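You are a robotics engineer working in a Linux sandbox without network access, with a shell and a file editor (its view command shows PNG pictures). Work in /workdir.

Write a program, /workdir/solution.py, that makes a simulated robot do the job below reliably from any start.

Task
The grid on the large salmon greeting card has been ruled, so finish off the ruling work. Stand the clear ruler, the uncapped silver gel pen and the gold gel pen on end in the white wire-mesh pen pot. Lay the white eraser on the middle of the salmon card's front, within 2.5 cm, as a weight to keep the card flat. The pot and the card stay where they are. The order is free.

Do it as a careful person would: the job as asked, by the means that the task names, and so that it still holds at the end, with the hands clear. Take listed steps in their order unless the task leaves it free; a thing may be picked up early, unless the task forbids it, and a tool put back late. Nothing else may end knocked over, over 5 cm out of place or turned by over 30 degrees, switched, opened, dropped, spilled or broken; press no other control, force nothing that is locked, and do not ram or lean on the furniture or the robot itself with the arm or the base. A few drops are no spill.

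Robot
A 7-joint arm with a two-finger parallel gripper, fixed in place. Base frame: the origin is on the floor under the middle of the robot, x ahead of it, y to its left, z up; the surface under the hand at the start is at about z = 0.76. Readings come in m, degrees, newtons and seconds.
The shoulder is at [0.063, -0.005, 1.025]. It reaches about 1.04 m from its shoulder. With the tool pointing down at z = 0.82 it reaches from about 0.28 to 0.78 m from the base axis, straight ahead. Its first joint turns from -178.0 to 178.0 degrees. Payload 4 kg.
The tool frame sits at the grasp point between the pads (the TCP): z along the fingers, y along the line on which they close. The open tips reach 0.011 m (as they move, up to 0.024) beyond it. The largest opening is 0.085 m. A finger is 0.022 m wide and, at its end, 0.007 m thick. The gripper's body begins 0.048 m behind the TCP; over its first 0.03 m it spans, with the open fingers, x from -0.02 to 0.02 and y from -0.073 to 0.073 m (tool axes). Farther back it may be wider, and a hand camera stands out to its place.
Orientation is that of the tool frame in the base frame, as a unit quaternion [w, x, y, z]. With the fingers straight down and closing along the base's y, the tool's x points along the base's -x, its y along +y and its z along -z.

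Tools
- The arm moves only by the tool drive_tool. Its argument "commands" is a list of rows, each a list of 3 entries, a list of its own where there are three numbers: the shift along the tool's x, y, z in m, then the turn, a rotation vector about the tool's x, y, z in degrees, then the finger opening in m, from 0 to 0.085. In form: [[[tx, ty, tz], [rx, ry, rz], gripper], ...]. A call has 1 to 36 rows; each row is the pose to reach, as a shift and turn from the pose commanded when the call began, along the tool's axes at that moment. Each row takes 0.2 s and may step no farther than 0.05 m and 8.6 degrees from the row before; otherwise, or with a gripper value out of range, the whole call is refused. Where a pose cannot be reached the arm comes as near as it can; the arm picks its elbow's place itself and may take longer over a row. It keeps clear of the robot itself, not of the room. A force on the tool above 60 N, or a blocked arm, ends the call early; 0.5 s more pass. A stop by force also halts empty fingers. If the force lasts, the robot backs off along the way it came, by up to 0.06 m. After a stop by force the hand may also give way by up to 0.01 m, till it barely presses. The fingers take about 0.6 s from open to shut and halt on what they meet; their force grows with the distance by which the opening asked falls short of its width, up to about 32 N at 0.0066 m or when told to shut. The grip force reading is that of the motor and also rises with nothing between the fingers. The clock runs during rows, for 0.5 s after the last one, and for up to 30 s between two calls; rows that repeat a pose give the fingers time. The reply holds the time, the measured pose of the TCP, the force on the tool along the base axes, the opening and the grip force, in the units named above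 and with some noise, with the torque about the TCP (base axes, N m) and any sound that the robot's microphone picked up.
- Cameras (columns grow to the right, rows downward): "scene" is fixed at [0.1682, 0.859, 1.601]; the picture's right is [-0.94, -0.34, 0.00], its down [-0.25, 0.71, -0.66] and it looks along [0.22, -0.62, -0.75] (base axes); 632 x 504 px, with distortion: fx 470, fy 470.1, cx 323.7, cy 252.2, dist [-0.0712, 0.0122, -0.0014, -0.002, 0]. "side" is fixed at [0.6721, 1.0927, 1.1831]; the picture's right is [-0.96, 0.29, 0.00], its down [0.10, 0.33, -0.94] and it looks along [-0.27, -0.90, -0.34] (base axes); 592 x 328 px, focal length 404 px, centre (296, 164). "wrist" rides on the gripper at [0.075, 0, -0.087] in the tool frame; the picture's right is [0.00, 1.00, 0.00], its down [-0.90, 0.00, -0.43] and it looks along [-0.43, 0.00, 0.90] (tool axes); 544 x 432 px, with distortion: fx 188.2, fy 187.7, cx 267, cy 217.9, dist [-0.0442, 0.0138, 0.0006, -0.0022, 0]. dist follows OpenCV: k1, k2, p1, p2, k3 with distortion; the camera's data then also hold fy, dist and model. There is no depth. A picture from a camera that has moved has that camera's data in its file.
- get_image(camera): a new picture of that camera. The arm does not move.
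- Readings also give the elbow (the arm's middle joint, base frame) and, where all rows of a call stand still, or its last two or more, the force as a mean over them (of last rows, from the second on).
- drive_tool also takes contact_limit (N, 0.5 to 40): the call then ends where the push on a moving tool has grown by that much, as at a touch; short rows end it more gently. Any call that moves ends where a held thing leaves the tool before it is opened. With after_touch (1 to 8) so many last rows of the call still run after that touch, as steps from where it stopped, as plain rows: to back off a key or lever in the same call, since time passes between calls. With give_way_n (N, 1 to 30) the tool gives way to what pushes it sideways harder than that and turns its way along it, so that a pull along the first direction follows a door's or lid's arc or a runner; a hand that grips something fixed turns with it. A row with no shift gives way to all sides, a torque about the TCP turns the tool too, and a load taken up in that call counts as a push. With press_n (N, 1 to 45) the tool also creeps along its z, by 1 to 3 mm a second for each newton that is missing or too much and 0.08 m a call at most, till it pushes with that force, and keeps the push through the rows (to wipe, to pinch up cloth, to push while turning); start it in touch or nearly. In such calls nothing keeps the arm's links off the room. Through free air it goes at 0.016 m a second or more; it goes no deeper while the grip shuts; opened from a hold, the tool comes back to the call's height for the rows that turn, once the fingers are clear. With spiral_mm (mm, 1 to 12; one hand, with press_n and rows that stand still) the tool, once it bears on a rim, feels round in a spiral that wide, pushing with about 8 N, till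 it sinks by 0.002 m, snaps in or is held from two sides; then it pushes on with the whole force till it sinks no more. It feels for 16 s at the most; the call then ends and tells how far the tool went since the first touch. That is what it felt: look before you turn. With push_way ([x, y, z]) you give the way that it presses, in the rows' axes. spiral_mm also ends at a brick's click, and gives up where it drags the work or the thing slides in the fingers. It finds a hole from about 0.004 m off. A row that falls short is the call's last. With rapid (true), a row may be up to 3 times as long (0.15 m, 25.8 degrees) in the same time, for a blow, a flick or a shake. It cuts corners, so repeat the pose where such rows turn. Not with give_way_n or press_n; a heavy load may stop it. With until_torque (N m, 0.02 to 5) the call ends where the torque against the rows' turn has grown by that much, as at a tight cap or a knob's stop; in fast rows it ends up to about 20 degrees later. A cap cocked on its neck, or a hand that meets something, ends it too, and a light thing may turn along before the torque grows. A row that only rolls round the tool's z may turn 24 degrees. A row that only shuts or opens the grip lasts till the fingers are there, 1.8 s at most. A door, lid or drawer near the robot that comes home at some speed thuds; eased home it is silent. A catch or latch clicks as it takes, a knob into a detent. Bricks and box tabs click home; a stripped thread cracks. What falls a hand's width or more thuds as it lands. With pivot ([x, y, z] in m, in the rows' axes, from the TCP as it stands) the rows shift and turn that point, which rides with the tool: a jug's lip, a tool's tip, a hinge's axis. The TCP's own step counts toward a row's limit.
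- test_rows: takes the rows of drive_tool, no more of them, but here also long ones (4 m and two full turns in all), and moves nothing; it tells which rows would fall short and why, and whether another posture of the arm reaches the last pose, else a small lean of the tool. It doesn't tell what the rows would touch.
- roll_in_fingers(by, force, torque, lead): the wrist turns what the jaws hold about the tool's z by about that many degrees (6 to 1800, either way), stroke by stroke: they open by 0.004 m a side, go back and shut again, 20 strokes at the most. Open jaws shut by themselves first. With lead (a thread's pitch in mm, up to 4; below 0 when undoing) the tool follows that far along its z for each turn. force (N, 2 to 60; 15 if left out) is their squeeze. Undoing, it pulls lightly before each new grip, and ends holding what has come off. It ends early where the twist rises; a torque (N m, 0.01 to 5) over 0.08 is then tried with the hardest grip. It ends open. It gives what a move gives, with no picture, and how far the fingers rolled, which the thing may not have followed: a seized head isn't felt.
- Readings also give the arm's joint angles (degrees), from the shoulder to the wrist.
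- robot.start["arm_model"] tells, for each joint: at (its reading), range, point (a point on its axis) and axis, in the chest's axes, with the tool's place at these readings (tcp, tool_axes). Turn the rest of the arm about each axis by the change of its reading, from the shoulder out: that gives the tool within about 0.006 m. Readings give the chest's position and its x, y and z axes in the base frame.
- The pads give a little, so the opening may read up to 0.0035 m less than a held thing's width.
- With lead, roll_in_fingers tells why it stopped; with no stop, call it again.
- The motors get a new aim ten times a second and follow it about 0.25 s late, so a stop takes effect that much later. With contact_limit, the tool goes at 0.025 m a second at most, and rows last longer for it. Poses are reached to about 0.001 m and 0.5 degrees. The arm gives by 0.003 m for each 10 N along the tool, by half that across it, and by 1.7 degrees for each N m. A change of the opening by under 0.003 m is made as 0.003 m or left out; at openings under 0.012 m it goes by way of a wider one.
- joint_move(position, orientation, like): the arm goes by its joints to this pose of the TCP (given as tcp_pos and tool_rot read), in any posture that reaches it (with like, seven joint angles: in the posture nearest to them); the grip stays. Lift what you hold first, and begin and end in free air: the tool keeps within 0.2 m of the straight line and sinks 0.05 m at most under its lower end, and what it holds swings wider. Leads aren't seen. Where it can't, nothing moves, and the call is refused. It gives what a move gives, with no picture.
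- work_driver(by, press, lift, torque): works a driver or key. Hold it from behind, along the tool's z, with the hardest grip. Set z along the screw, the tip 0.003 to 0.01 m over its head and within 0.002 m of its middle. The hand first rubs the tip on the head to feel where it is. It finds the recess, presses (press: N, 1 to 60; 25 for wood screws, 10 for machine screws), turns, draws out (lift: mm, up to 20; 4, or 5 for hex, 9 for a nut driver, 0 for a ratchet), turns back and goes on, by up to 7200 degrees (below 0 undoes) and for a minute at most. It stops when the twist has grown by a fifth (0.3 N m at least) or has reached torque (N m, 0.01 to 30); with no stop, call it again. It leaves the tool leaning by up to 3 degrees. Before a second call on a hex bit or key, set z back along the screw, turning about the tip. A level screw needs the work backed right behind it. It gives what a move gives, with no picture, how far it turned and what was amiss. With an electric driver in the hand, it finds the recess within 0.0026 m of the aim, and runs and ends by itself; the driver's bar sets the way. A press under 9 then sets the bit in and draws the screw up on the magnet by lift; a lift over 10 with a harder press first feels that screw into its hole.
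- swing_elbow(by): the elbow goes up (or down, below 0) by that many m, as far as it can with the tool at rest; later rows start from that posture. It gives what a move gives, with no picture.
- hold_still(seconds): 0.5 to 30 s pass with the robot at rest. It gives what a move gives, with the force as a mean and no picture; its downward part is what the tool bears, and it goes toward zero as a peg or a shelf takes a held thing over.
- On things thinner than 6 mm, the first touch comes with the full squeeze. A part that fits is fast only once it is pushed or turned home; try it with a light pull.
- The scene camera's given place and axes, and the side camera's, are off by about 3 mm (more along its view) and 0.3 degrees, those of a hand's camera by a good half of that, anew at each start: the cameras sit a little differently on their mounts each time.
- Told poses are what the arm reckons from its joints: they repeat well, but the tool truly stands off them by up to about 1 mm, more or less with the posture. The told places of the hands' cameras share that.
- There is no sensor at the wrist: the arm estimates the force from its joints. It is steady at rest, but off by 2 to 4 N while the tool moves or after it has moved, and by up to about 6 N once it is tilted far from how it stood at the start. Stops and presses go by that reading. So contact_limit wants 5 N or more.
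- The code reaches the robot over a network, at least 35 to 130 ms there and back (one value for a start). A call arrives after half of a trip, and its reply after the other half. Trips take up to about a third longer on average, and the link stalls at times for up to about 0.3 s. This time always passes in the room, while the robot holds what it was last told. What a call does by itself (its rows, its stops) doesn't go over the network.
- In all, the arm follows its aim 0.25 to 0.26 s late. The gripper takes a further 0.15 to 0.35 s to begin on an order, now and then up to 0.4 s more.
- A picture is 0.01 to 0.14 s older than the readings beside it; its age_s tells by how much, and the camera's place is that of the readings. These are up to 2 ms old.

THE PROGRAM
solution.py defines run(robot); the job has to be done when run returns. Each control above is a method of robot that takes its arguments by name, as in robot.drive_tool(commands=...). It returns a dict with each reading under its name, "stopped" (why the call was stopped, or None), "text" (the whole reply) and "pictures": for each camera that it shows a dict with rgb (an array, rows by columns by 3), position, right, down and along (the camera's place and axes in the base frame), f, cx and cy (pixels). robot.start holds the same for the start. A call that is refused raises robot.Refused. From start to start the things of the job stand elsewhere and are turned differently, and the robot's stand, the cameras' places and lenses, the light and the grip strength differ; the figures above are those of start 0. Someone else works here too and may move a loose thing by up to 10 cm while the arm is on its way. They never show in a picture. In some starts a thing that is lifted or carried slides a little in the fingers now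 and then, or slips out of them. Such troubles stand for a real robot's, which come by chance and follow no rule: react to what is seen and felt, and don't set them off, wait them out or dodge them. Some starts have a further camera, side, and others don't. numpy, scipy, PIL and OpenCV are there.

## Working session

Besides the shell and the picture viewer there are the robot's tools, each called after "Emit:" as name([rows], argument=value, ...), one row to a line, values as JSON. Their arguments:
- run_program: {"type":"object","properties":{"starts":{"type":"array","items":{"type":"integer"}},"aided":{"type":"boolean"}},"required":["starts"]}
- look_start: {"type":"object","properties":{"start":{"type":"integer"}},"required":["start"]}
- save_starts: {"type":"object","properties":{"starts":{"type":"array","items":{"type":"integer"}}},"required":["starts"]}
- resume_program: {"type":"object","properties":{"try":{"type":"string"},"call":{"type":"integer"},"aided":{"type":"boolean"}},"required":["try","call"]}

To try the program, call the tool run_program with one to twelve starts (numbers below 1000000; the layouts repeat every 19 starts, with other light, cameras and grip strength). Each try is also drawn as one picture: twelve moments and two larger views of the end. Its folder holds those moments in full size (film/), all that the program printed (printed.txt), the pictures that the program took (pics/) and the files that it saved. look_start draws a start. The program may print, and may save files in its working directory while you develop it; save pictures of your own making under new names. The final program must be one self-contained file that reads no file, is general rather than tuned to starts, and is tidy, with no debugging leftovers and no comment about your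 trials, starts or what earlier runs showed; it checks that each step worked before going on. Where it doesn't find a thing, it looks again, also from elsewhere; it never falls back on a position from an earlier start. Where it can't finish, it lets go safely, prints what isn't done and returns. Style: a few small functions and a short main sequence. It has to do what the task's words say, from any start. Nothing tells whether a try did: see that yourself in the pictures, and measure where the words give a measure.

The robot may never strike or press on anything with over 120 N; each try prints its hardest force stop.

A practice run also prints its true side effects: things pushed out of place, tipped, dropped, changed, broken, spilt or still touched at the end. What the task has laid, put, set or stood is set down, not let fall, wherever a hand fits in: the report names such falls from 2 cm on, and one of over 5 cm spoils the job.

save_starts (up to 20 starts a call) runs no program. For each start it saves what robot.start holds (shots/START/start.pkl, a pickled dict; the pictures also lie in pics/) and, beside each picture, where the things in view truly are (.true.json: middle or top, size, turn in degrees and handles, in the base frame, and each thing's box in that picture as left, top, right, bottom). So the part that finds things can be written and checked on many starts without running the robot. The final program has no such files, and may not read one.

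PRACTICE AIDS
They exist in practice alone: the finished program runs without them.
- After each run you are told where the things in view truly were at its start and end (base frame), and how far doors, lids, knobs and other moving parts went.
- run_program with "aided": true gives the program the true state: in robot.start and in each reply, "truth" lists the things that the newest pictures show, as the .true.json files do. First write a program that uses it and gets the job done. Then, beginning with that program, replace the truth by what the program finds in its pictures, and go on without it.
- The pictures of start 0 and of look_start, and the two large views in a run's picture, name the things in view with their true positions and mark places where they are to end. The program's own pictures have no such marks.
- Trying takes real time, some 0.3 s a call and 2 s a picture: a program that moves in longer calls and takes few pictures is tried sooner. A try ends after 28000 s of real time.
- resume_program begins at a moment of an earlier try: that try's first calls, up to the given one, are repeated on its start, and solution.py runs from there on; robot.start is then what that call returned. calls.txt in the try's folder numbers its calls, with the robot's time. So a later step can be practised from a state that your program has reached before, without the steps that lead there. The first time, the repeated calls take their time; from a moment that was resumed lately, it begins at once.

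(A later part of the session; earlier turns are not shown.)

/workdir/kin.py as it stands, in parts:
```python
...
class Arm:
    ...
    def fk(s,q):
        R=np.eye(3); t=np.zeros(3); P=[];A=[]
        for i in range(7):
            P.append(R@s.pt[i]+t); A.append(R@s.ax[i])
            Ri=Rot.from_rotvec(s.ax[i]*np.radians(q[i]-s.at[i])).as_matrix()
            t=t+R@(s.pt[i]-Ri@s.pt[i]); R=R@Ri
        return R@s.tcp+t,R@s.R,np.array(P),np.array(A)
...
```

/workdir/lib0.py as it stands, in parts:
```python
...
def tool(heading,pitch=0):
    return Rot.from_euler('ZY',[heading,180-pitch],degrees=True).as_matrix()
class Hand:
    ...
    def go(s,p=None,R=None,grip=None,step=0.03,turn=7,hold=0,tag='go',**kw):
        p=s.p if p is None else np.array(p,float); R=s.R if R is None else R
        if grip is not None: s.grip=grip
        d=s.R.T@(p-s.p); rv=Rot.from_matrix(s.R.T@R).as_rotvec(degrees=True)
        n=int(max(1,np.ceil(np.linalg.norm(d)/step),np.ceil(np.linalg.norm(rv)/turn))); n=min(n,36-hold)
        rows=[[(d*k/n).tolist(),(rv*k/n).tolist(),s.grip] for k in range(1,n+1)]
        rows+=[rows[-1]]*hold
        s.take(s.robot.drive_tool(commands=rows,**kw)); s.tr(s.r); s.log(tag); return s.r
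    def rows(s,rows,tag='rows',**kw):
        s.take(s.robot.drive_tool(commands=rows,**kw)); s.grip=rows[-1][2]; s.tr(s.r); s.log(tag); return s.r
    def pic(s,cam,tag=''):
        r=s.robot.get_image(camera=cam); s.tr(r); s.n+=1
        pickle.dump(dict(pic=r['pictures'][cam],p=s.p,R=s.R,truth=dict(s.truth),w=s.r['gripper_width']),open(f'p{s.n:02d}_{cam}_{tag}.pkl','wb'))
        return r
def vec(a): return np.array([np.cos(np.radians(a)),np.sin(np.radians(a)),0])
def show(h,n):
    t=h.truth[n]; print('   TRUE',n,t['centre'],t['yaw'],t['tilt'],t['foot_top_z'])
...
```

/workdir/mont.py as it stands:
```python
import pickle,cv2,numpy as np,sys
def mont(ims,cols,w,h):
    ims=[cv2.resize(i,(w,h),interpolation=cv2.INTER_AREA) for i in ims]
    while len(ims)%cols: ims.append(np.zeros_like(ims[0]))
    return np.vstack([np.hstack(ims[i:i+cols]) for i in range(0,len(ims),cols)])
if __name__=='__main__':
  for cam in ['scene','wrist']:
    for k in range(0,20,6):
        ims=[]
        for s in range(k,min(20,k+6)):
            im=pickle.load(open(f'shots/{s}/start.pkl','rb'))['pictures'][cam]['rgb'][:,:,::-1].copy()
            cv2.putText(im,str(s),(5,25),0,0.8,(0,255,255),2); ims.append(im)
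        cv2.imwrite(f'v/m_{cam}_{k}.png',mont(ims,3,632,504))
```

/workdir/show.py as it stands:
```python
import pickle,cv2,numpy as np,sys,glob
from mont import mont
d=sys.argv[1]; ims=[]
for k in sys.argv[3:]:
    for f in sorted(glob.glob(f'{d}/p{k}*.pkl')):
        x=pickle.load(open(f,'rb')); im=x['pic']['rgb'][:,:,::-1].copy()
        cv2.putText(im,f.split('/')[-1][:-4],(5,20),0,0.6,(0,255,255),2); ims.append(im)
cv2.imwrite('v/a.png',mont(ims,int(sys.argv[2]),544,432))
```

```bash
cd /workdir; cat > geo.py <<'E'
import numpy as np,cv2,pickle
def project(pic,P):
    d=np.asarray(P,float)-pic['position']
    z=d@pic['along']; z=np.where(z>1e-3,z,np.nan)
    x=d@pic['right']/z; y=d@pic['down']/z
    k1,k2,p1,p2,k3=pic.get('dist',[0]*5) if pic.get('dist') is not None else [0]*5
    r=x*x+y*y; g=1+r*(k1+r*(k2+r*k3))
    u=x*g+2*p1*x*y+p2*(r+2*x*x); v=y*g+p1*(r+2*y*y)+2*p2*x*y
    return np.stack([pic['f']*u+pic['cx'],pic.get('fy',pic['f'])*v+pic['cy']],-1)
def ortho(pic,c,ang,sx,sy,res,z):
    a=np.radians(ang); u=np.array([np.cos(a),np.sin(a),0]); v=np.array([-np.sin(a),np.cos(a),0])
    X,Y=np.meshgrid(np.arange(-sx,sx+1e-9,res),np.arange(sy,-sy-1e-9,-res))
    P=np.array([c[0],c[1],z])+X[...,None]*u+Y[...,None]*v
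    uv=np.nan_to_num(project(pic,P),nan=-9).astype('float32')
    return cv2.remap(pic['rgb'],uv[...,0],uv[...,1],cv2.INTER_CUBIC)
def L(f):
    import glob
    return pickle.load(open(sorted(glob.glob(f))[0],'rb'))
def ticks(im,sx,sy,res):
    for k in np.arange(-round(sx*100),round(sx*100)+1):
        x=int(round((k*0.01+sx)/res)); cv2.line(im,(x,0),(x,8 if k%5 else 18),(255,0,0),1)
    for k in np.arange(-round(sy*100),round(sy*100)+1):
        y=int(round((k*0.01+sy)/res)); cv2.line(im,(0,y),(10,y),(255,0,0),1)
    return im
E
python3 - <<'E'
from geo import *
o=[]
for f,n,z,da in [('runs/002_start0/p02*','clear ruler',0.762,0),('runs/003_start0/p01*','clear ruler',0.762,0),('runs/005_start0/p02*','silver gel pen',0.7645,90),('runs/005_start0/p16*','gold gel pen',0.765,90),('runs/002_start0/p01*','eraser',0.772,0)]:
    x=L(f); t=x['truth'][n]; print(x['p'],t)
    im=ortho(x['pic'],t['centre'],t['yaw']+da,0.12,0.025,0.0002,z); o.append(ticks(im,0.12,0.025,0.0002))
cv2.imwrite('v/a.png',np.vstack(o)[:,:,::-1])
E
```

```text
[0.2231 0.5187 0.8003] {'name': 'clear ruler', 'centre': [0.248, 0.545, 0.761], 'size': [0.21, 0.032, 0.002], 'yaw': -91.0, 'tilt': 0, 'foot_top_z': [0.76, 0.762]}
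[0.2216 0.3987 0.9004] {'name': 'clear ruler', 'centre': [0.223, 0.459, 0.761], 'size': [0.21, 0.032, 0.002], 'yaw': -91.0, 'tilt': 0, 'foot_top_z': [0.76, 0.762]}
[0.332  0.2799 0.8101] {'name': 'silver gel pen', 'centre': [0.38, 0.28, 0.764], 'size': [0.01, 0.008, 0.141], 'yaw': -90.0, 'tilt': 90, 'foot_top_z': [0.76, 0.768]}
[0.4279 0.45   0.8102] {'name': 'gold gel pen', 'centre': [0.38, 0.45, 0.765], 'size': [0.01, 0.008, 0.141], 'yaw': -90.0, 'tilt': 91, 'foot_top_z': [0.76, 0.771]}
[0.2242 0.5197 0.9   ] {'name': 'eraser', 'centre': [0.438, 0.584, 0.766], 'size': [0.062, 0.022, 0.012], 'yaw': -90.0, 'tilt': 0, 'foot_top_z': [0.76, 0.772]}
```

View /workdir/v/a.png

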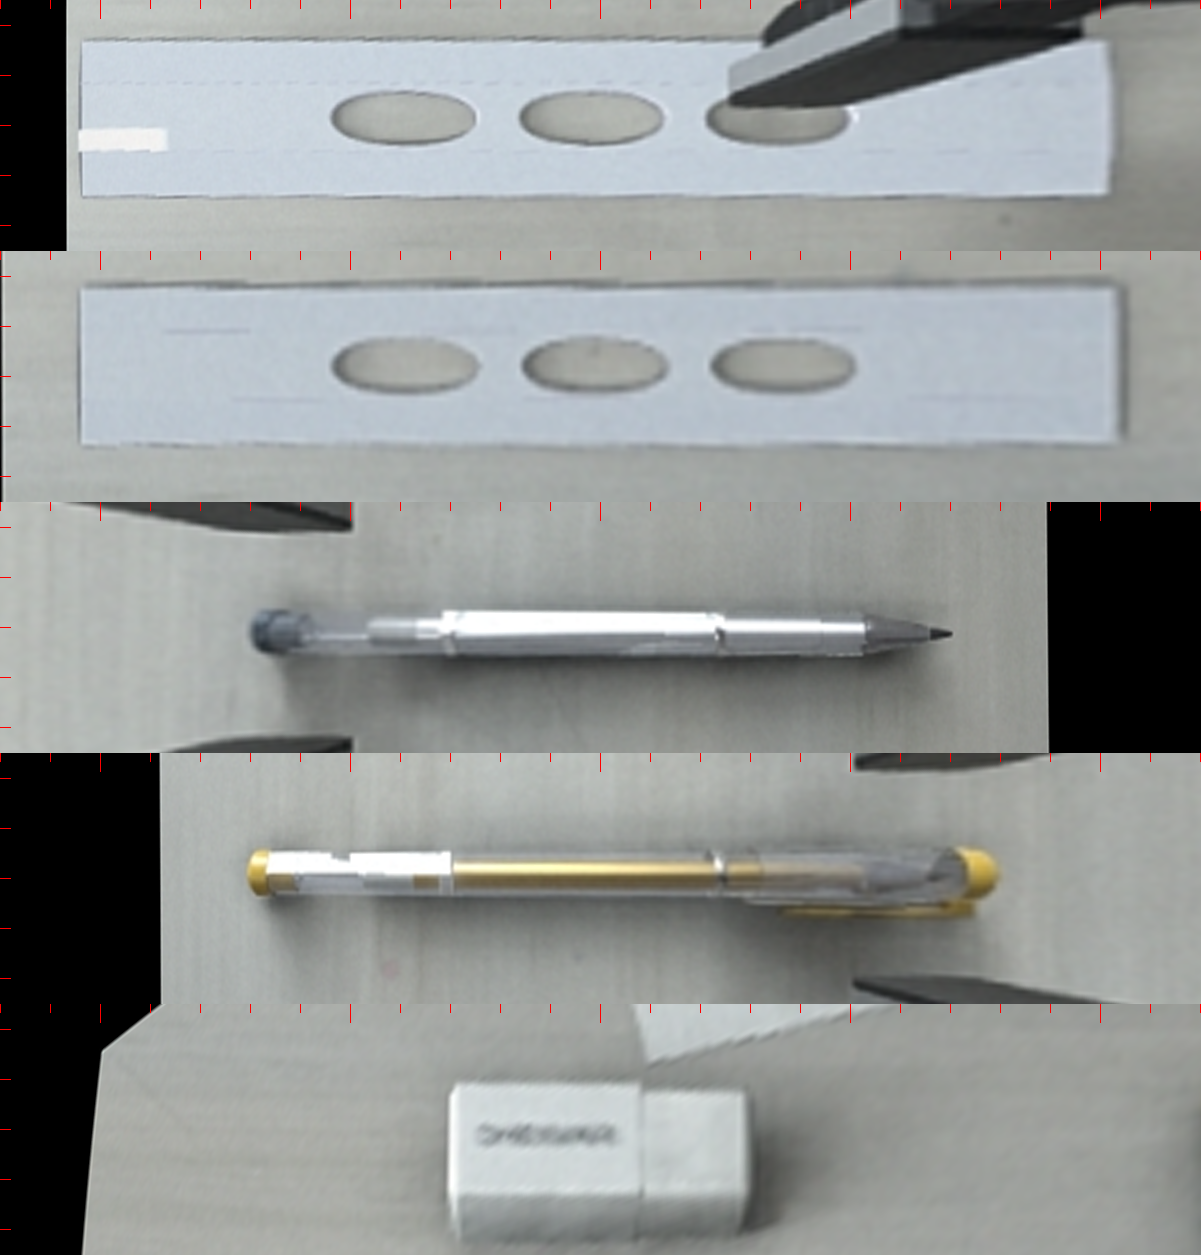

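```bash
cd /workdir; cat > e1.py <<'E'
def run(robot):
    h=Hand(robot)
    def ruler(p=True):
        h.pic('wrist'); ru=h.truth['clear ruler']
        if p: show(h,'clear ruler')
        return np.array(ru['centre']),ru['yaw']
    def rz(a): return Rot.from_euler('z',a,degrees=True).as_matrix()
    for w,lat,up,d,dyaw in [(0.043,0,0.0005,[0,0,0],30),(0.040,0.002,0.003,[0,0.02,0],30),(0.0,-0.002,0.003,[0,0.02,0],-20),(0.042,0.003,0.001,[0,0,0],50)]:
        print('===== holes',w,lat,up,d,dyaw)
        c,yaw=ruler(); hd=(yaw+90+60)%180-60; c=c+lat*vec(hd)
        R=tool(hd,-35); tip=np.array([-0.011,0,0.0185]); c=c-R@tip
        h.go(c+[0,0,0.04],R,grip=0.064,hold=1); h.pic('wrist','pre')
        h.go(c+[0,0,0.008],R)
        h.go(c-[0,0,0.012],R,step=0.003,contact_limit=5,tag='touch'); print('tip z',(h.p+h.R@tip)[2]); h.pic('wrist','corner')
        h.rows([[Z,Z,0.052]]*2+[[Z,Z,w]]*3,tag='close'); ruler()
        h.go(h.p+[0,0,up],tag='up')
        piv=h.p+h.R@[-0.011,0,0.0215]
        h.go(piv+d+rz(dyaw)@(h.p-piv),rz(dyaw)@h.R,step=0.01,turn=5,tag='drag'); ruler()
        h.go(h.p-[0,0,up],tag='down')
        h.rows([[Z,Z,0.06]]*3,tag='open')
        h.go(h.p+[0,0,0.03])
    ruler()
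E
cat lib0.py e1.py > solution.py
```

```text
(no output)
```

Emit:
resume_program(try="runs/007_start0", call=77, aided=true)

```text
start 0: the program ran to its end; ended at 169 s after 57 calls; force stops 0; side effects: none; picture: runs/009_start0/film.png
truly, at the start (base frame, m): clear ruler middle [0.223, 0.459, 0.761], turned -91.0 degrees; pen pot middle [0.374, 0.073, 0.809], turned 32.0 degrees; silver gel pen middle [0.38, 0.28, 0.764], turned -90.0 degrees; gold gel pen middle [0.38, 0.45, 0.765], turned -90.0 degrees; eraser middle [0.438, 0.584, 0.766], turned -90.0 degrees; card front top [0.721, 0.35, 0.767], turned -90.0 degrees; green note card middle [0.53, 0.155, 0.76], turned -107.0 degrees; gold pen cap middle [0.433, 0.449, 0.766], turned -90.0 degrees; blue note card middle [0.522, 0.045, 0.76], turned -85.0 degrees; glue stick cap middle [0.645, 0.025, 0.835], turned -90.0 degrees
truly, at the end (base frame, m): clear ruler middle [0.269, 0.493, 0.761], turned -11.0 degrees; pen pot middle [0.375, 0.073, 0.809], turned 33.0 degrees; silver gel pen middle [0.387, 0.07, 0.823], turned 23.0 degrees; gold gel pen middle [0.371, 0.054, 0.83], turned -166.0 degrees; eraser middle [0.438, 0.584, 0.766], turned -90.0 degrees; card front top [0.721, 0.35, 0.767], turned -90.0 degrees; white note card middle [0.525, 0.55, 0.76], turned -76.0 degrees; cream note card middle [0.54, 0.656, 0.76], turned -97.0 degrees; pink note card middle [0.525, 0.752, 0.76], turned -88.0 degrees; rubber stamp middle [0.635, 0.54, 0.793], turned -66.0 degrees; rubber stamp middle [0.665, 0.625, 0.793], turned -103.0 degrees; rubber stamp middle [0.645, 0.705, 0.793], turned -86.0 degrees; green note card middle [0.53, 0.155, 0.76], turned -107.0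 degrees; yellow note card middle [0.527, 0.852, 0.76], turned -101.0 degrees
w 0.049 g 32.1 
   TRUE clear ruler [0.269, 0.459, 0.761] -64.0 0 [0.76, 0.762]
up t 135.8 p [0.2719 0.4614 0.784 ] F [0.6, 0.3, 0.0] w 0.049 g 31.5 
drag t 137.6 p [0.2709 0.4819 0.7842] F [0.5, -0.9, 1.2] w 0.049 g 31.3 
   TRUE clear ruler [0.269, 0.478, 0.761] -34.0 0 [0.76, 0.762]
down t 138.4 p [0.2709 0.482  0.784 ] F [0.1, -1.7, 6.0] w 0.049 g 31.3 
open t 140.4 p [0.2709 0.4819 0.784 ] F [0.1, -0.5, 0.6] w 0.0605 g 0.1 
go t 141.4 p [0.2712 0.4823 0.812 ] F [1.4, 0.4, 0.0] w 0.0605 g 0.1 
===== holes 0.0 -0.002 0.003 [0, 0.02, 0] -20
   TRUE clear ruler [0.269, 0.478, 0.761] -34.0 0 [0.76, 0.762]
go t 142.4 p [0.2678 0.478  0.8218] F [1.4, 0.9, -0.6] w 0.0643 g 0.1 
go t 143.5 p [0.2695 0.4779 0.7906] F [0.7, 0.3, 0.0] w 0.0643 g 0.1 
touch t 145.2 p [0.2686 0.4774 0.781 ] F [1.4, -0.3, 0.4] w 0.0643 g 0.0 stopped in row 6: the force on the tool changed by as much a
tip z 0.7595329146851442
close t 148.1 p [0.2697 0.4781 0.7843] F [1.6, 1.5, 5.0] w 0.049 g 31.6 
   TRUE clear ruler [0.269, 0.477, 0.761] -34.0 0 [0.76, 0.762]
up t 148.9 p [0.2699 0.4779 0.7843] F [0.8, 0.3, 0.6] w 0.049 g 31.3 
drag t 150.2 p [0.27   0.4966 0.7845] F [0.9, 0.0, 1.0] w 0.0483 g 30.9 
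   TRUE clear ruler [0.27, 0.495, 0.761] -54.0 0 [0.76, 0.763]
down t 151.1 p [0.2704 0.4967 0.7842] F [0.5, -1.4, 7.4] w 0.049 g 31.9 
open t 152.9 p [0.2704 0.4966 0.7842] F [1.3, -0.1, 0.1] w 0.0598 g 0.0 
go t 153.9 p [0.27   0.4967 0.8113] F [0.9, 0.2, -1.1] w 0.0605 g 0.0 
===== holes 0.042 0.003 0.001 [0, 0, 0] 50
   TRUE clear ruler [0.27, 0.496, 0.761] -54.0 0 [0.76, 0.762]
go t 155.4 p [0.2737 0.4984 0.822 ] F [1.4, -0.3, 0.0] w 0.0639 g 0.2 
go t 156.4 p [0.2737 0.4984 0.7903] F [1.2, -0.5, 0.2] w 0.0639 g 0.1 
touch t 158.2 p [0.2739 0.499  0.7813] F [2.2, 0.4, 2.1] w 0.0639 g 0.0 stopped in row 6: the force on the tool changed by as much a
tip z 0.7598326251957511
close t 160.6 p [0.2741 0.4996 0.7839] F [1.2, 1.3, 4.1] w 0.049 g 24.9 
   TRUE clear ruler [0.27, 0.496, 0.761] -54.0 0 [0.76, 0.762]
up t 161.6 p [0.2737 0.4991 0.7839] F [1.7, 1.2, 3.5] w 0.049 g 24.9 
drag t 164.3 p [0.27   0.4987 0.7841] F [0.4, 1.1, 4.0] w 0.049 g 24.8 
   TRUE clear ruler [0.27, 0.493, 0.761] -11.0 0 [0.76, 0.762]
down t 165.2 p [0.27   0.4986 0.7841] F [0.4, 1.3, 5.8] w 0.049 g 24.8 
open t 167.6 p [0.2699 0.4985 0.7841] F [0.8, 0.0, -0.4] w 0.0605 g 0.0 
go t 168.7 p [0.2696 0.4964 0.811 ] F [1.6, 0.2, -0.5] w 0.0605 g 0.1 
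   TRUE clear ruler [0.269, 0.493, 0.761] -11.0 0 [0.76, 0.762]
```

```bash
cd /workdir; grep -v '^go' runs/009_start0/printed.txt | cut -c1-120 | head -30
```

```text
===== holes 0.043 0 0.0005 [0, 0, 0] 30
   TRUE clear ruler [0.268, 0.459, 0.761] -91.0 0 [0.76, 0.762]
touch t 120.0 p [0.2694 0.4584 0.7807] F [0.3, 1.0, 2.4] w 0.0643 g 0.1 stopped in row 6: the force on the tool changed 
tip z 0.7592310449768003
close t 122.9 p [0.2705 0.4598 0.7839] F [1.1, -0.6, 7.3] w 0.049 g 18.3 
   TRUE clear ruler [0.268, 0.46, 0.761] -91.0 0 [0.76, 0.762]
up t 123.7 p [0.2705 0.4597 0.7839] F [0.9, 1.5, 6.5] w 0.049 g 18.2 
drag t 125.5 p [0.2699 0.4608 0.7841] F [1.5, -0.5, 6.0] w 0.049 g 18.4 
   TRUE clear ruler [0.268, 0.459, 0.761] -64.0 0 [0.76, 0.762]
down t 126.4 p [0.2699 0.4608 0.7841] F [1.5, -0.7, 6.1] w 0.049 g 19.0 
open t 128.3 p [0.2701 0.4608 0.7841] F [1.5, 0.5, 0.6] w 0.0595 g 0.3 
===== holes 0.04 0.002 0.003 [0, 0.02, 0] 30
   TRUE clear ruler [0.268, 0.459, 0.761] -64.0 0 [0.76, 0.762]
touch t 133.2 p [0.2719 0.4607 0.781 ] F [0.9, 0.7, 0.9] w 0.0636 g 0.5 stopped in row 6: the force on the tool changed 
tip z 0.7595293963280833
close t 135.0 p [0.2728 0.4617 0.7839] F [1.6, 0.2, 6.1] w 0.049 g 32.1 
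   TRUE clear ruler [0.269, 0.459, 0.761] -64.0 0 [0.76, 0.762]
up t 135.8 p [0.2719 0.4614 0.784 ] F [0.6, 0.3, 0.0] w 0.049 g 31.5 
drag t 137.6 p [0.2709 0.4819 0.7842] F [0.5, -0.9, 1.2] w 0.049 g 31.3 
   TRUE clear ruler [0.269, 0.478, 0.761] -34.0 0 [0.76, 0.762]
down t 138.4 p [0.2709 0.482  0.784 ] F [0.1, -1.7, 6.0] w 0.049 g 31.3 
open t 140.4 p [0.2709 0.4819 0.784 ] F [0.1, -0.5, 0.6] w 0.0605 g 0.1 
===== holes 0.0 -0.002 0.003 [0, 0.02, 0] -20
   TRUE clear ruler [0.269, 0.478, 0.761] -34.0 0 [0.76, 0.762]
touch t 145.2 p [0.2686 0.4774 0.781 ] F [1.4, -0.3, 0.4] w 0.0643 g 0.0 stopped in row 6: the force on the tool changed
tip z 0.7595329146851442
close t 148.1 p [0.2697 0.4781 0.7843] F [1.6, 1.5, 5.0] w 0.049 g 31.6 
   TRUE clear ruler [0.269, 0.477, 0.761] -34.0 0 [0.76, 0.762]
up t 148.9 p [0.2699 0.4779 0.7843] F [0.8, 0.3, 0.6] w 0.049 g 31.3 
drag t 150.2 p [0.27   0.4966 0.7845] F [0.9, 0.0, 1.0] w 0.0483 g 30.9 
```

```bash
cd /workdir; cat > e1.py <<'E'
def run(robot):
    h=Hand(robot); name='clear ruler'
    def ruler(p=True):
        h.pic('wrist'); ru=h.truth['clear ruler']
        if p: show(h,'clear ruler')
        return np.array(ru['centre']),ru['yaw']
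    def rz(a): return Rot.from_euler('z',a,degrees=True).as_matrix()
    c,yaw=ruler(); hd=(yaw+90+60)%180-60
    R=tool(hd,-35); tip=np.array([-0.011,0,0.0185]); c0=c; c=c-R@tip
    h.go(c+[0,0,0.008],R,grip=0.064,hold=1)
    h.go(c-[0,0,0.012],R,step=0.003,contact_limit=5,tag='touch')
    h.rows([[Z,Z,0.052]]*2+[[Z,Z,0.042]]*3,tag='close')
    M=rz(90-hd); h.go(h.p+[0,0,0.0025])
    h.go(np.array([0.243,0.45,0.761])+M@(h.p-c0),M@h.R,step=0.01,turn=5,tag='drag')
    h.rows([[Z,Z,0.06]]*3,tag='open'); h.go(h.p+[0,0,0.06]); c,yaw=ruler()
    print(h.r['joint angles'])
    R=tool(180+yaw,-20); g=c-0.072*vec(yaw); hold=np.array([0,0,0.010])
    h.go(g-R@hold+[0,0,0.05],R,grip=0.05); c,yaw=ruler(); print(h.r['joint angles'])
    h.go(g-R@hold,R,step=0.01,contact_limit=6); ruler()
    h.rows([[Z,Z,0.038]]*2+[[Z,Z,0.027]]*3,tag='close'); ruler()
    h.go(h.p+[0,0,0.03],step=0.01); ruler()
    pot=np.array(h.truth['pen pot']['centre'])
    az=np.degrees(np.arctan2(pot[1],pot[0])); H=az-88; v=vec(H)
    foot=np.array([pot[0],pot[1],0.765])-0.020*v
    tipv=hold+0.177*np.array([np.cos(np.radians(20)),0,np.sin(np.radians(20))])
    def pose(lean,up=0):
        R=tool(H,70-lean); return foot+[0,0,up]-R@tipv,R
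    q=pot-0.15*v
    h.go([0.26,0.42,0.95]); 
    h.go([q[0],q[1],1.04],tool(H,0)); ruler()
    h.go(*pose(0,0.16)); ruler(); print(h.r['joint angles'])
    h.go(*pose(0,0.07),step=0.015); ruler()
    h.go(*pose(0,-0.012),step=0.004,contact_limit=5,tag='seat'); ruler()
    foot[2]=(h.p+h.R@tipv)[2]+0.001; print('foot',foot)
    h.go(*pose(-7),turn=3,tag='lean'); ruler()
    h.go(grip=0.05,hold=3,tag='open'); ruler()
    h.go(h.p-0.07*h.R[:,2]); ruler()
    robot.hold_still(seconds=20); ruler();  show(h,'silver gel pen'); show(h,'gold gel pen'); show(h,'pen pot'); h.pic('side'); h.pic('scene')
E
cat lib0.py e1.py > solution.py; tail -1 runs/009_start0/calls.txt
```

```text
134 168.7 s get_image
```

Emit:
resume_program(try="runs/009_start0", call=134, aided=true)

```text
start 0: the program ran to its end; ended at 214 s after 36 calls; force stops 0; side effects: none; picture: runs/010_start0/film.png
truly, at the start (base frame, m): clear ruler middle [0.223, 0.459, 0.761], turned -91.0 degrees; pen pot middle [0.374, 0.073, 0.809], turned 32.0 degrees; silver gel pen middle [0.38, 0.28, 0.764], turned -90.0 degrees; gold gel pen middle [0.38, 0.45, 0.765], turned -90.0 degrees; eraser middle [0.438, 0.584, 0.766], turned -90.0 degrees; card front top [0.721, 0.35, 0.767], turned -90.0 degrees; green note card middle [0.53, 0.155, 0.76], turned -107.0 degrees; gold pen cap middle [0.433, 0.449, 0.766], turned -90.0 degrees; blue note card middle [0.522, 0.045, 0.76], turned -85.0 degrees; glue stick cap middle [0.645, 0.025, 0.835], turned -90.0 degrees
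truly, at the end (base frame, m): clear ruler middle [0.243, 0.449, 0.761], turned 0.0 degrees; pen pot middle [0.375, 0.073, 0.809], turned 33.0 degrees; silver gel pen middle [0.387, 0.07, 0.823], turned 23.0 degrees; gold gel pen middle [0.371, 0.054, 0.83], turned -166.0 degrees; eraser middle [0.438, 0.584, 0.766], turned -90.0 degrees; card front top [0.721, 0.35, 0.767], turned -90.0 degrees; white note card middle [0.525, 0.55, 0.76], turned -76.0 degrees; cream note card middle [0.54, 0.656, 0.76], turned -97.0 degrees; green note card middle [0.53, 0.155, 0.76], turned -107.0 degrees; rubber stamp middle [0.635, 0.54, 0.793], turned -66.0 degrees
6 0.4959 0.7811] F [1.7, 0.7, 1.0] w 0.0649 g 0.0 stopped in row 6: the force on the tool changed by as much a
close t 174.1 p [0.2694 0.4966 0.784 ] F [0.8, 1.2, 5.6] w 0.049 g 25.1 
go t 174.8 p [0.2697 0.4961 0.784 ] F [1.2, 0.8, 2.3] w 0.049 g 24.9 
drag t 176.6 p [0.2428 0.4529 0.7841] F [2.2, 1.1, 3.4] w 0.049 g 25.0 
open t 178.6 p [0.2426 0.4527 0.784 ] F [1.8, 0.5, -0.1] w 0.0605 g 0.1 
go t 179.8 p [0.2432 0.4533 0.8436] F [1.2, 1.4, -1.1] w 0.0605 g 0.1 
   TRUE clear ruler [0.243, 0.449, 0.761] 0.0 0 [0.76, 0.762]
[55.4, 72.7, -59.2, 51.6, 51.3, 112.8, 170.3]
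go t 181.2 p [0.2232 0.4512 0.8375] F [1.8, 1.7, -1.0] w 0.0503 g 0.1 
   TRUE clear ruler [0.243, 0.449, 0.761] 0.0 0 [0.76, 0.762]
[53.4, 78.3, -80.2, 64.7, 70.8, 117.4, 175.1]
go t 182.0 p [0.2207 0.4502 0.8355] F [1.1, 1.8, -0.9] w 0.0503 g 0.1 
   TRUE clear ruler [0.243, 0.449, 0.761] 0.0 0 [0.76, 0.762]
close t 184.1 p [0.2207 0.4503 0.8357] F [1.0, 1.8, -0.9] w 0.0269 g 0.1 
   TRUE clear ruler [0.243, 0.449, 0.761] 0.0 0 [0.76, 0.762]
go t 185.3 p [0.2198 0.4486 0.85  ] F [1.1, 0.5, -1.5] w 0.0269 g 0.1 
   TRUE clear ruler [0.243, 0.449, 0.761] 0.0 0 [0.76, 0.762]
go t 186.1 p [0.2251 0.4422 0.8664] F [0.8, 0.5, -0.2] w 0.0265 g 0.0 
go t 186.9 p [0.2246 0.4398 0.8666] F [0.4, 0.4, -0.1] w 0.0265 g 0.2 
   TRUE clear ruler [0.243, 0.449, 0.761] 0.0 0 [0.76, 0.762]
go t 187.7 p [0.225  0.4389 0.8668] F [0.2, -0.3, 0.6] w 0.0265 g 0.1 
   TRUE clear ruler [0.243, 0.449, 0.761] 0.0 0 [0.76, 0.762]
[51.4, 74.9, -81.3, 68.7, 68.6, 117.7, 175.2]
go t 188.6 p [0.2249 0.4363 0.8668] F [-0.3, 0.7, -0.3] w 0.0265 g 0.3 
   TRUE clear ruler [0.243, 0.449, 0.761] 0.0 0 [0.76, 0.762]
seat t 189.4 p [0.2247 0.4343 0.8668] F [-0.5, 0.9, -0.4] w 0.0265 g 0.1 
   TRUE clear ruler [0.243, 0.449, 0.761] 0.0 0 [0.76, 0.762]
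foot [0.3705 0.0925 0.8904]
lean t 190.3 p [0.2245 0.4319 0.8668] F [0.0, 1.0, -0.4] w 0.0265 g 0.1 
   TRUE clear ruler [0.243, 0.449, 0.761] 0.0 0 [0.76, 0.762]
open t 192.1 p [0.2245 0.432  0.8669] F [-0.1, 1.0, -0.3] w 0.0503 g 0.0 
   TRUE clear ruler [0.243, 0.449, 0.761] 0.0 0 [0.76, 0.762]
go t 192.9 p [0.2222 0.4338 0.8724] F [0.9, 0.9, -1.2] w 0.0503 g 0.0 
   TRUE clear ruler [0.243, 0.449, 0.761] 0.0 0 [0.76, 0.762]
   TRUE clear ruler [0.243, 0.449, 0.761] 0.0 0 [0.76, 0.762]
   TRUE silver gel pen [0.387, 0.07, 0.823] 23.0 34 [0.761, 0.884]
   TRUE gold gel pen [0.371, 0.054, 0.83] -166.0 156 [0.764, 0.896]
   TRUE pen pot [0.375, 0.073, 0.809] 33.0 0 [0.76, 0.858]
```

```bash
cd /workdir; cat runs/010_start0/printed.txt | cut -c1-120 | head -22;  python3 show.py runs/010_start0 3 03 05 06 08 09 10 13 15 16
```

```text
   TRUE clear ruler [0.269, 0.493, 0.761] -11.0 0 [0.76, 0.762]
go t 170.3 p [0.2704 0.4957 0.7906] F [1.2, 0.5, 0.4] w 0.0643 g 0.2 
touch t 172.1 p [0.2696 0.4959 0.7811] F [1.7, 0.7, 1.0] w 0.0649 g 0.0 stopped in row 6: the force on the tool changed 
close t 174.1 p [0.2694 0.4966 0.784 ] F [0.8, 1.2, 5.6] w 0.049 g 25.1 
go t 174.8 p [0.2697 0.4961 0.784 ] F [1.2, 0.8, 2.3] w 0.049 g 24.9 
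drag t 176.6 p [0.2428 0.4529 0.7841] F [2.2, 1.1, 3.4] w 0.049 g 25.0 
open t 178.6 p [0.2426 0.4527 0.784 ] F [1.8, 0.5, -0.1] w 0.0605 g 0.1 
go t 179.8 p [0.2432 0.4533 0.8436] F [1.2, 1.4, -1.1] w 0.0605 g 0.1 
   TRUE clear ruler [0.243, 0.449, 0.761] 0.0 0 [0.76, 0.762]
[55.4, 72.7, -59.2, 51.6, 51.3, 112.8, 170.3]
go t 181.2 p [0.2232 0.4512 0.8375] F [1.8, 1.7, -1.0] w 0.0503 g 0.1 
   TRUE clear ruler [0.243, 0.449, 0.761] 0.0 0 [0.76, 0.762]
[53.4, 78.3, -80.2, 64.7, 70.8, 117.4, 175.1]
go t 182.0 p [0.2207 0.4502 0.8355] F [1.1, 1.8, -0.9] w 0.0503 g 0.1 
   TRUE clear ruler [0.243, 0.449, 0.761] 0.0 0 [0.76, 0.762]
close t 184.1 p [0.2207 0.4503 0.8357] F [1.0, 1.8, -0.9] w 0.0269 g 0.1 
   TRUE clear ruler [0.243, 0.449, 0.761] 0.0 0 [0.76, 0.762]
go t 185.3 p [0.2198 0.4486 0.85  ] F [1.1, 0.5, -1.5] w 0.0269 g 0.1 
   TRUE clear ruler [0.243, 0.449, 0.761] 0.0 0 [0.76, 0.762]
go t 186.1 p [0.2251 0.4422 0.8664] F [0.8, 0.5, -0.2] w 0.0265 g 0.0 
go t 186.9 p [0.2246 0.4398 0.8666] F [0.4, 0.4, -0.1] w 0.0265 g 0.2 
   TRUE clear ruler [0.243, 0.449, 0.761] 0.0 0 [0.76, 0.762]
```

View /workdir/v/a.png

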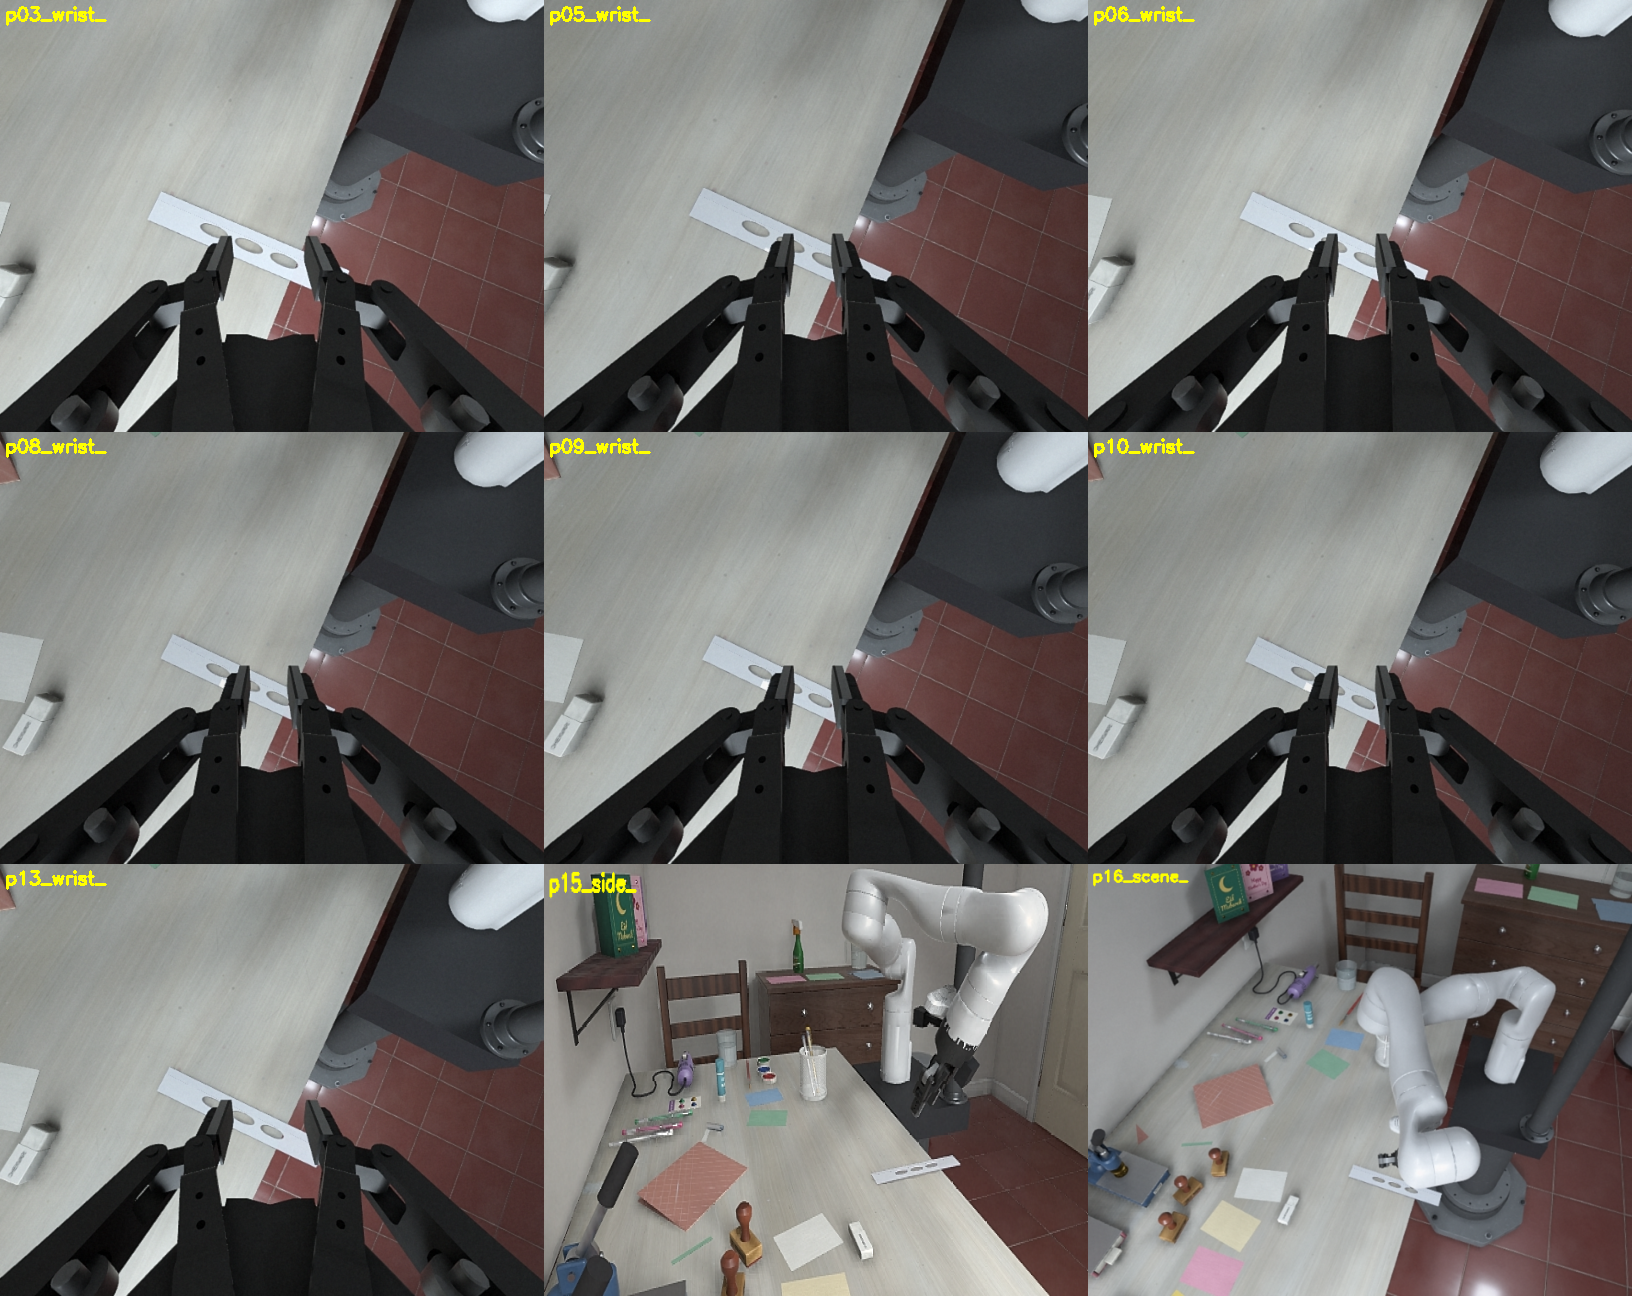

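```bash
cd /workdir; cat > ik2.py <<'E'
from kin import *
S=np.array([0.06,0,1.025]); L1,L2,L3=0.421,0.314,0.31
def posture(p,heading,pitch):
    R=tool(heading,pitch); w=p-L3*R[:,2]-S; d=np.linalg.norm(w)
    c=(d*d-L1*L1-L2*L2)/(2*L1*L2); j4=np.arccos(np.clip(c,-1,1))
    j1=np.arctan2(w[1],w[0]); j2=np.arccos(w[2]/d)-np.arctan2(L2*np.sin(j4),L1+L2*np.cos(j4))
    M=Rot.from_euler('ZY',[j1,j2+j4]).as_matrix().T@R
    a,b,c=Rot.from_matrix(M).as_euler('ZYZ',degrees=True)
    j1,j2,j4=np.degrees([j1,j2,j4])
    guess=180+heading-j1
    j7=180-c; j7=(j7-guess+180)%360-180+guess
    return np.array([j1,j2,0,j4,-a,b,j7])
def margin(q): return min(145-q[3],q[3]-15,117-q[5],q[5]-5,170-abs(q[6]),170-abs(q[4]),105-q[1],125-q[0])
if __name__=='__main__':
    np.set_printoptions(suppress=True,precision=0,linewidth=170)
    a=Arm(pickle.load(open('shots/0/start.pkl','rb')))
    for p,h,pi in [((0.38,0.25,1.1),0,0),((0.37,0.09,0.9),-77,78),((0.17,0.45,0.77),-180,-55)]:
        q=posture(np.array(p),h,pi); pp,RR,_,_=a.fk(q); print(q,(pp-p)*1000,np.degrees(Rot.from_matrix(RR@tool(h,pi).T).magnitude()))
    print('edge grip')
    for tau in (20,40,55,70):
        for ex in (0.17,0.22): print(tau,ex,[int(margin(posture(np.array([ex,y,0.77]),-180,-tau))) for y in np.arange(0.25,0.66,0.05)],posture(np.array([ex,0.45,0.77]),-180,-tau))
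    for pitch,z in ((78,0.885),(60,0.89),(50,0.94),(35,0.94)):
      print('insert',pitch,'heading-az',list(range(-240,1,15)))
      for pot in [(0.374,0.073),(0.232,0.209),(0.444,0.323),(0.452,-0.06),(0.29,0.05)]:
        az=np.degrees(np.arctan2(pot[1],pot[0]-0.06))
        print('  ',pot,[int(min(margin(posture(np.r_[pot,z+dz],az+h,pitch)) for dz in (0,0.14))) for h in range(-240,1,15)])
    print('card')
    for c in [(0.721,0.25),(0.771,0.35)]:
        az=np.degrees(np.arctan2(c[1],c[0]-0.06))
        for t in (0,15,25,35): print(c,t,posture(np.r_[c,0.787],az-180,-t),posture(np.r_[c,0.9],az-180,-t))
E
python3 ik2.py
python3 - <<'E'
import sys; sys.path.insert(0,'/workdir')
from geo import *
import pickle
def ray(p,uv):
    K=np.array([[p['f'],0,p['cx']],[0,p.get('fy',p['f']),p['cy']],[0,0,1]])
    x,y=cv2.undistortPoints(np.array([[uv]],float),K,np.array(p.get('dist',[0.]*5),float))[0,0]
    d=p['along']+x*p['right']+y*p['down']; return p['position'],d/np.linalg.norm(d)
def tri(*rs):
    A=sum(np.eye(3)-np.outer(d,d) for o,d in rs); b=sum((np.eye(3)-np.outer(d,d))@o for o,d in rs); return np.linalg.solve(A,b).round(3)
P=lambda s,c:pickle.load(open(f'/workdir/shots/{s}/start.pkl','rb'))['pictures'][c]
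print('shelf near corner',tri(ray(P(0,'scene'),(116,122)),ray(P(1,'scene'),(120,192)),ray(P(12,'scene'),(95,91))))
print('shelf far corner',tri(ray(P(0,'scene'),(249,13)),ray(P(1,'scene'),(197,39)),ray(P(12,'scene'),(284,13))))
print('pedestal corner',tri(ray(P(0,'scene'),(422,300)),ray(P(1,'scene'),(421,287)),ray(P(12,'scene'),(401,345))))
print('mast foot',tri(ray(P(0,'scene'),(520,307)),ray(P(1,'scene'),(507,271)),ray(P(12,'scene'),(524,366))))
E
```

```text
[ 38.  13.   0.  82.   0.  85. 142.] [-1.  1.  0.] 0.009014289131147027
[ 58.  56.   0. 104.  44.  92.  14.] [-1.  1. -1.] 0.007646229718192396
[ 108.   59.    0.  100.   61.   63. -158.] [-2. -1. -0.] 0.007537088735062325
edge grip
20 0.17 [-1, 10, 19, 25, 31, 35, 35, 35, 35] [  89.   43.    0.  106.   36.   36. -119.]
20 0.22 [1, 11, 19, 24, 29, 35, 40, 40, 39] [  83.   44.    0.  105.   37.   34. -114.]
40 0.17 [-19, -6, 4, 14, 22, 24, 25, 26, 27] [ 101.   51.    0.  104.   55.   50. -147.]
40 0.22 [-24, -8, 3, 14, 23, 30, 30, 31, 31] [  95.   50.    0.  106.   60.   47. -147.]
55 0.17 [-23, -13, -4, 4, 12, 18, 20, 21, 22] [ 108.   59.    0.  100.   61.   63. -158.]
55 0.22 [-30, -17, -6, 2, 11, 19, 25, 26, 26] [ 102.   58.    0.  103.   67.   61. -159.]
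70 0.17 [-24, -16, -8, -1, 6, 13, 16, 18, 19] [ 112.   69.    0.   94.   63.   77. -164.]
70 0.22 [-31, -21, -12, -3, 4, 12, 20, 22, 21] [ 106.   68.    0.   97.   69.   75. -166.]
insert 78 heading-az [-240, -225, -210, -195, -180, -165, -150, -135, -120, -105, -90, -75, -60, -45, -30, -15, 0]
   (0.374, 0.073) [0, -8, -14, -18, -20, -18, -14, -8, 0, 7, 15, 23, 13, 0, -12, -80, -60]
   (0.232, 0.209) [3, -2, -7, -10, -12, -10, -7, -2, 3, 9, 16, 17, 8, -2, -15, -67, -190]
   (0.444, 0.323) [-17, -34, -43, -51, -55, -51, -43, -34, -17, -2, 10, 22, 33, 22, 8, -2, -10]
   (0.452, -0.06) [-6, -16, -26, -33, -36, -33, -26, -16, -6, 3, 13, 22, 22, 8, -5, -134, -189]
   (0.29, 0.05) [5, 0, -3, -6, -7, -6, -3, 0, 5, 11, 17, 17, 7, -3, -14, -27, -190]
insert 60 heading-az [-240, -225, -210, -195, -180, -165, -150, -135, -120, -105, -90, -75, -60, -45, -30, -15, 0]
   (0.374, 0.073) [8, 1, -3, -7, -8, -7, -3, 1, 8, 15, 23, 21, 10, -2, -15, -124, -35]
   (0.232, 0.209) [11, 6, 1, 0, -1, 0, 1, 6, 11, 17, 23, 15, 4, -6, -20, -35, -190]
   (0.444, 0.323) [-8, -29, -37, -42, -44, -42, -37, -29, -8, 5, 19, 32, 35, 22, 10, 1, -10]
   (0.452, -0.06) [2, -6, -13, -19, -21, -19, -13, -6, 2, 12, 22, 32, 19, 6, -5, -17, -23]
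   (0.29, 0.05) [13, 8, 5, 2, 2, 2, 5, 8, 13, 18, 20, 11, 1, -8, -21, -35, -190]
insert 50 heading-az [-240, -225, -210, -195, -180, -165, -150, -135, -120, -105, -90, -75, -60, -45, -30, -15, 0]
   (0.374, 0.073) [7, 1, -3, -7, -8, -7, -3, 1, 7, 14, 21, 22, 12, 2, -7, -16, -20]
   (0.232, 0.209) [9, 4, 0, -1, -2, -1, 0, 4, 9, 14, 20, 15, 6, -2, -12, -21, -26]
   (0.444, 0.323) [-8, -30, -36, -40, -41, -40, -36, -30, -8, 5, 18, 31, 38, 27, 17, 10, -10]
   (0.452, -0.06) [2, -5, -12, -17, -19, -17, -12, -5, 2, 11, 21, 31, 22, 11, 1, -5, -10]
   (0.29, 0.05) [10, 6, 3, 0, 0, 0, 3, 6, 10, 14, 19, 12, 3, -5, -14, -23, -189]
insert 35 heading-az [-240, -225, -210, -195, -180, -165, -150, -135, -120, -105, -90, -75, -60, -45, -30, -15, 0]
   (0.374, 0.073) [15, 11, 7, 4, 3, 4, 7, 11, 15, 21, 27, 22, 15, 8, 2, -2, -10]
   (0.232, 0.209) [17, 13, 10, 8, 7, 8, 10, 13, 17, 21, 22, 15, 8, 2, -3, -7, -10]
   (0.444, 0.323) [1, -9, -21, -31, -32, -31, -21, -9, 1, 12, 23, 34, 43, 35, 23, 10, -10]
   (0.452, -0.06) [12, 5, 0, -2, -4, -2, 0, 5, 12, 19, 27, 33, 25, 18, 11, 7, -10]
   (0.29, 0.05) [17, 14, 11, 10, 9, 10, 11, 14, 17, 21, 17, 11, 5, -1, -6, -10, -12]
card
(0.721, 0.25) 0 [21. 71.  0. 30. -0. 79.  0.] [21. 70.  0. 13. -0. 97.  0.]
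(0.721, 0.25) 15 [21. 58.  0. 63. -0. 44.  0.] [21. 51.  0. 56. -0. 58.  0.]
(0.721, 0.25) 25 [21. 54.  0. 77. -0. 24.  0.] [21. 45.  0. 72. -0. 38.  0.]
(0.721, 0.25) 35 [21. 52.  0. 89. -0.  4.  0.] [21. 41.  0. 86. -0. 18.  0.]
(0.771, 0.35) 0 [26. 85.  0.  0. -0. 95. -0.] [ 26.  77.   0.   0.  -0. 103.  -0.]
(0.771, 0.35) 15 [26. 74.  0. 27. -0. 64. -0.] [26. 73.  0.  8. -0. 84. -0.]
(0.771, 0.35) 25 [26. 64.  0. 52. -0. 39. -0.] [26. 58.  0. 45. -0. 52. -0.]
(0.771, 0.35) 35 [26. 60.  0. 67. -0. 17. -0.] [26. 52.  0. 63. -0. 30. -0.]
shelf near corner [0.81  0.259 1.083]
shelf far corner [ 0.804 -0.328  1.065]
pedestal corner [0.162 0.207 0.716]
mast foot [-0.051  0.174  0.757]
```

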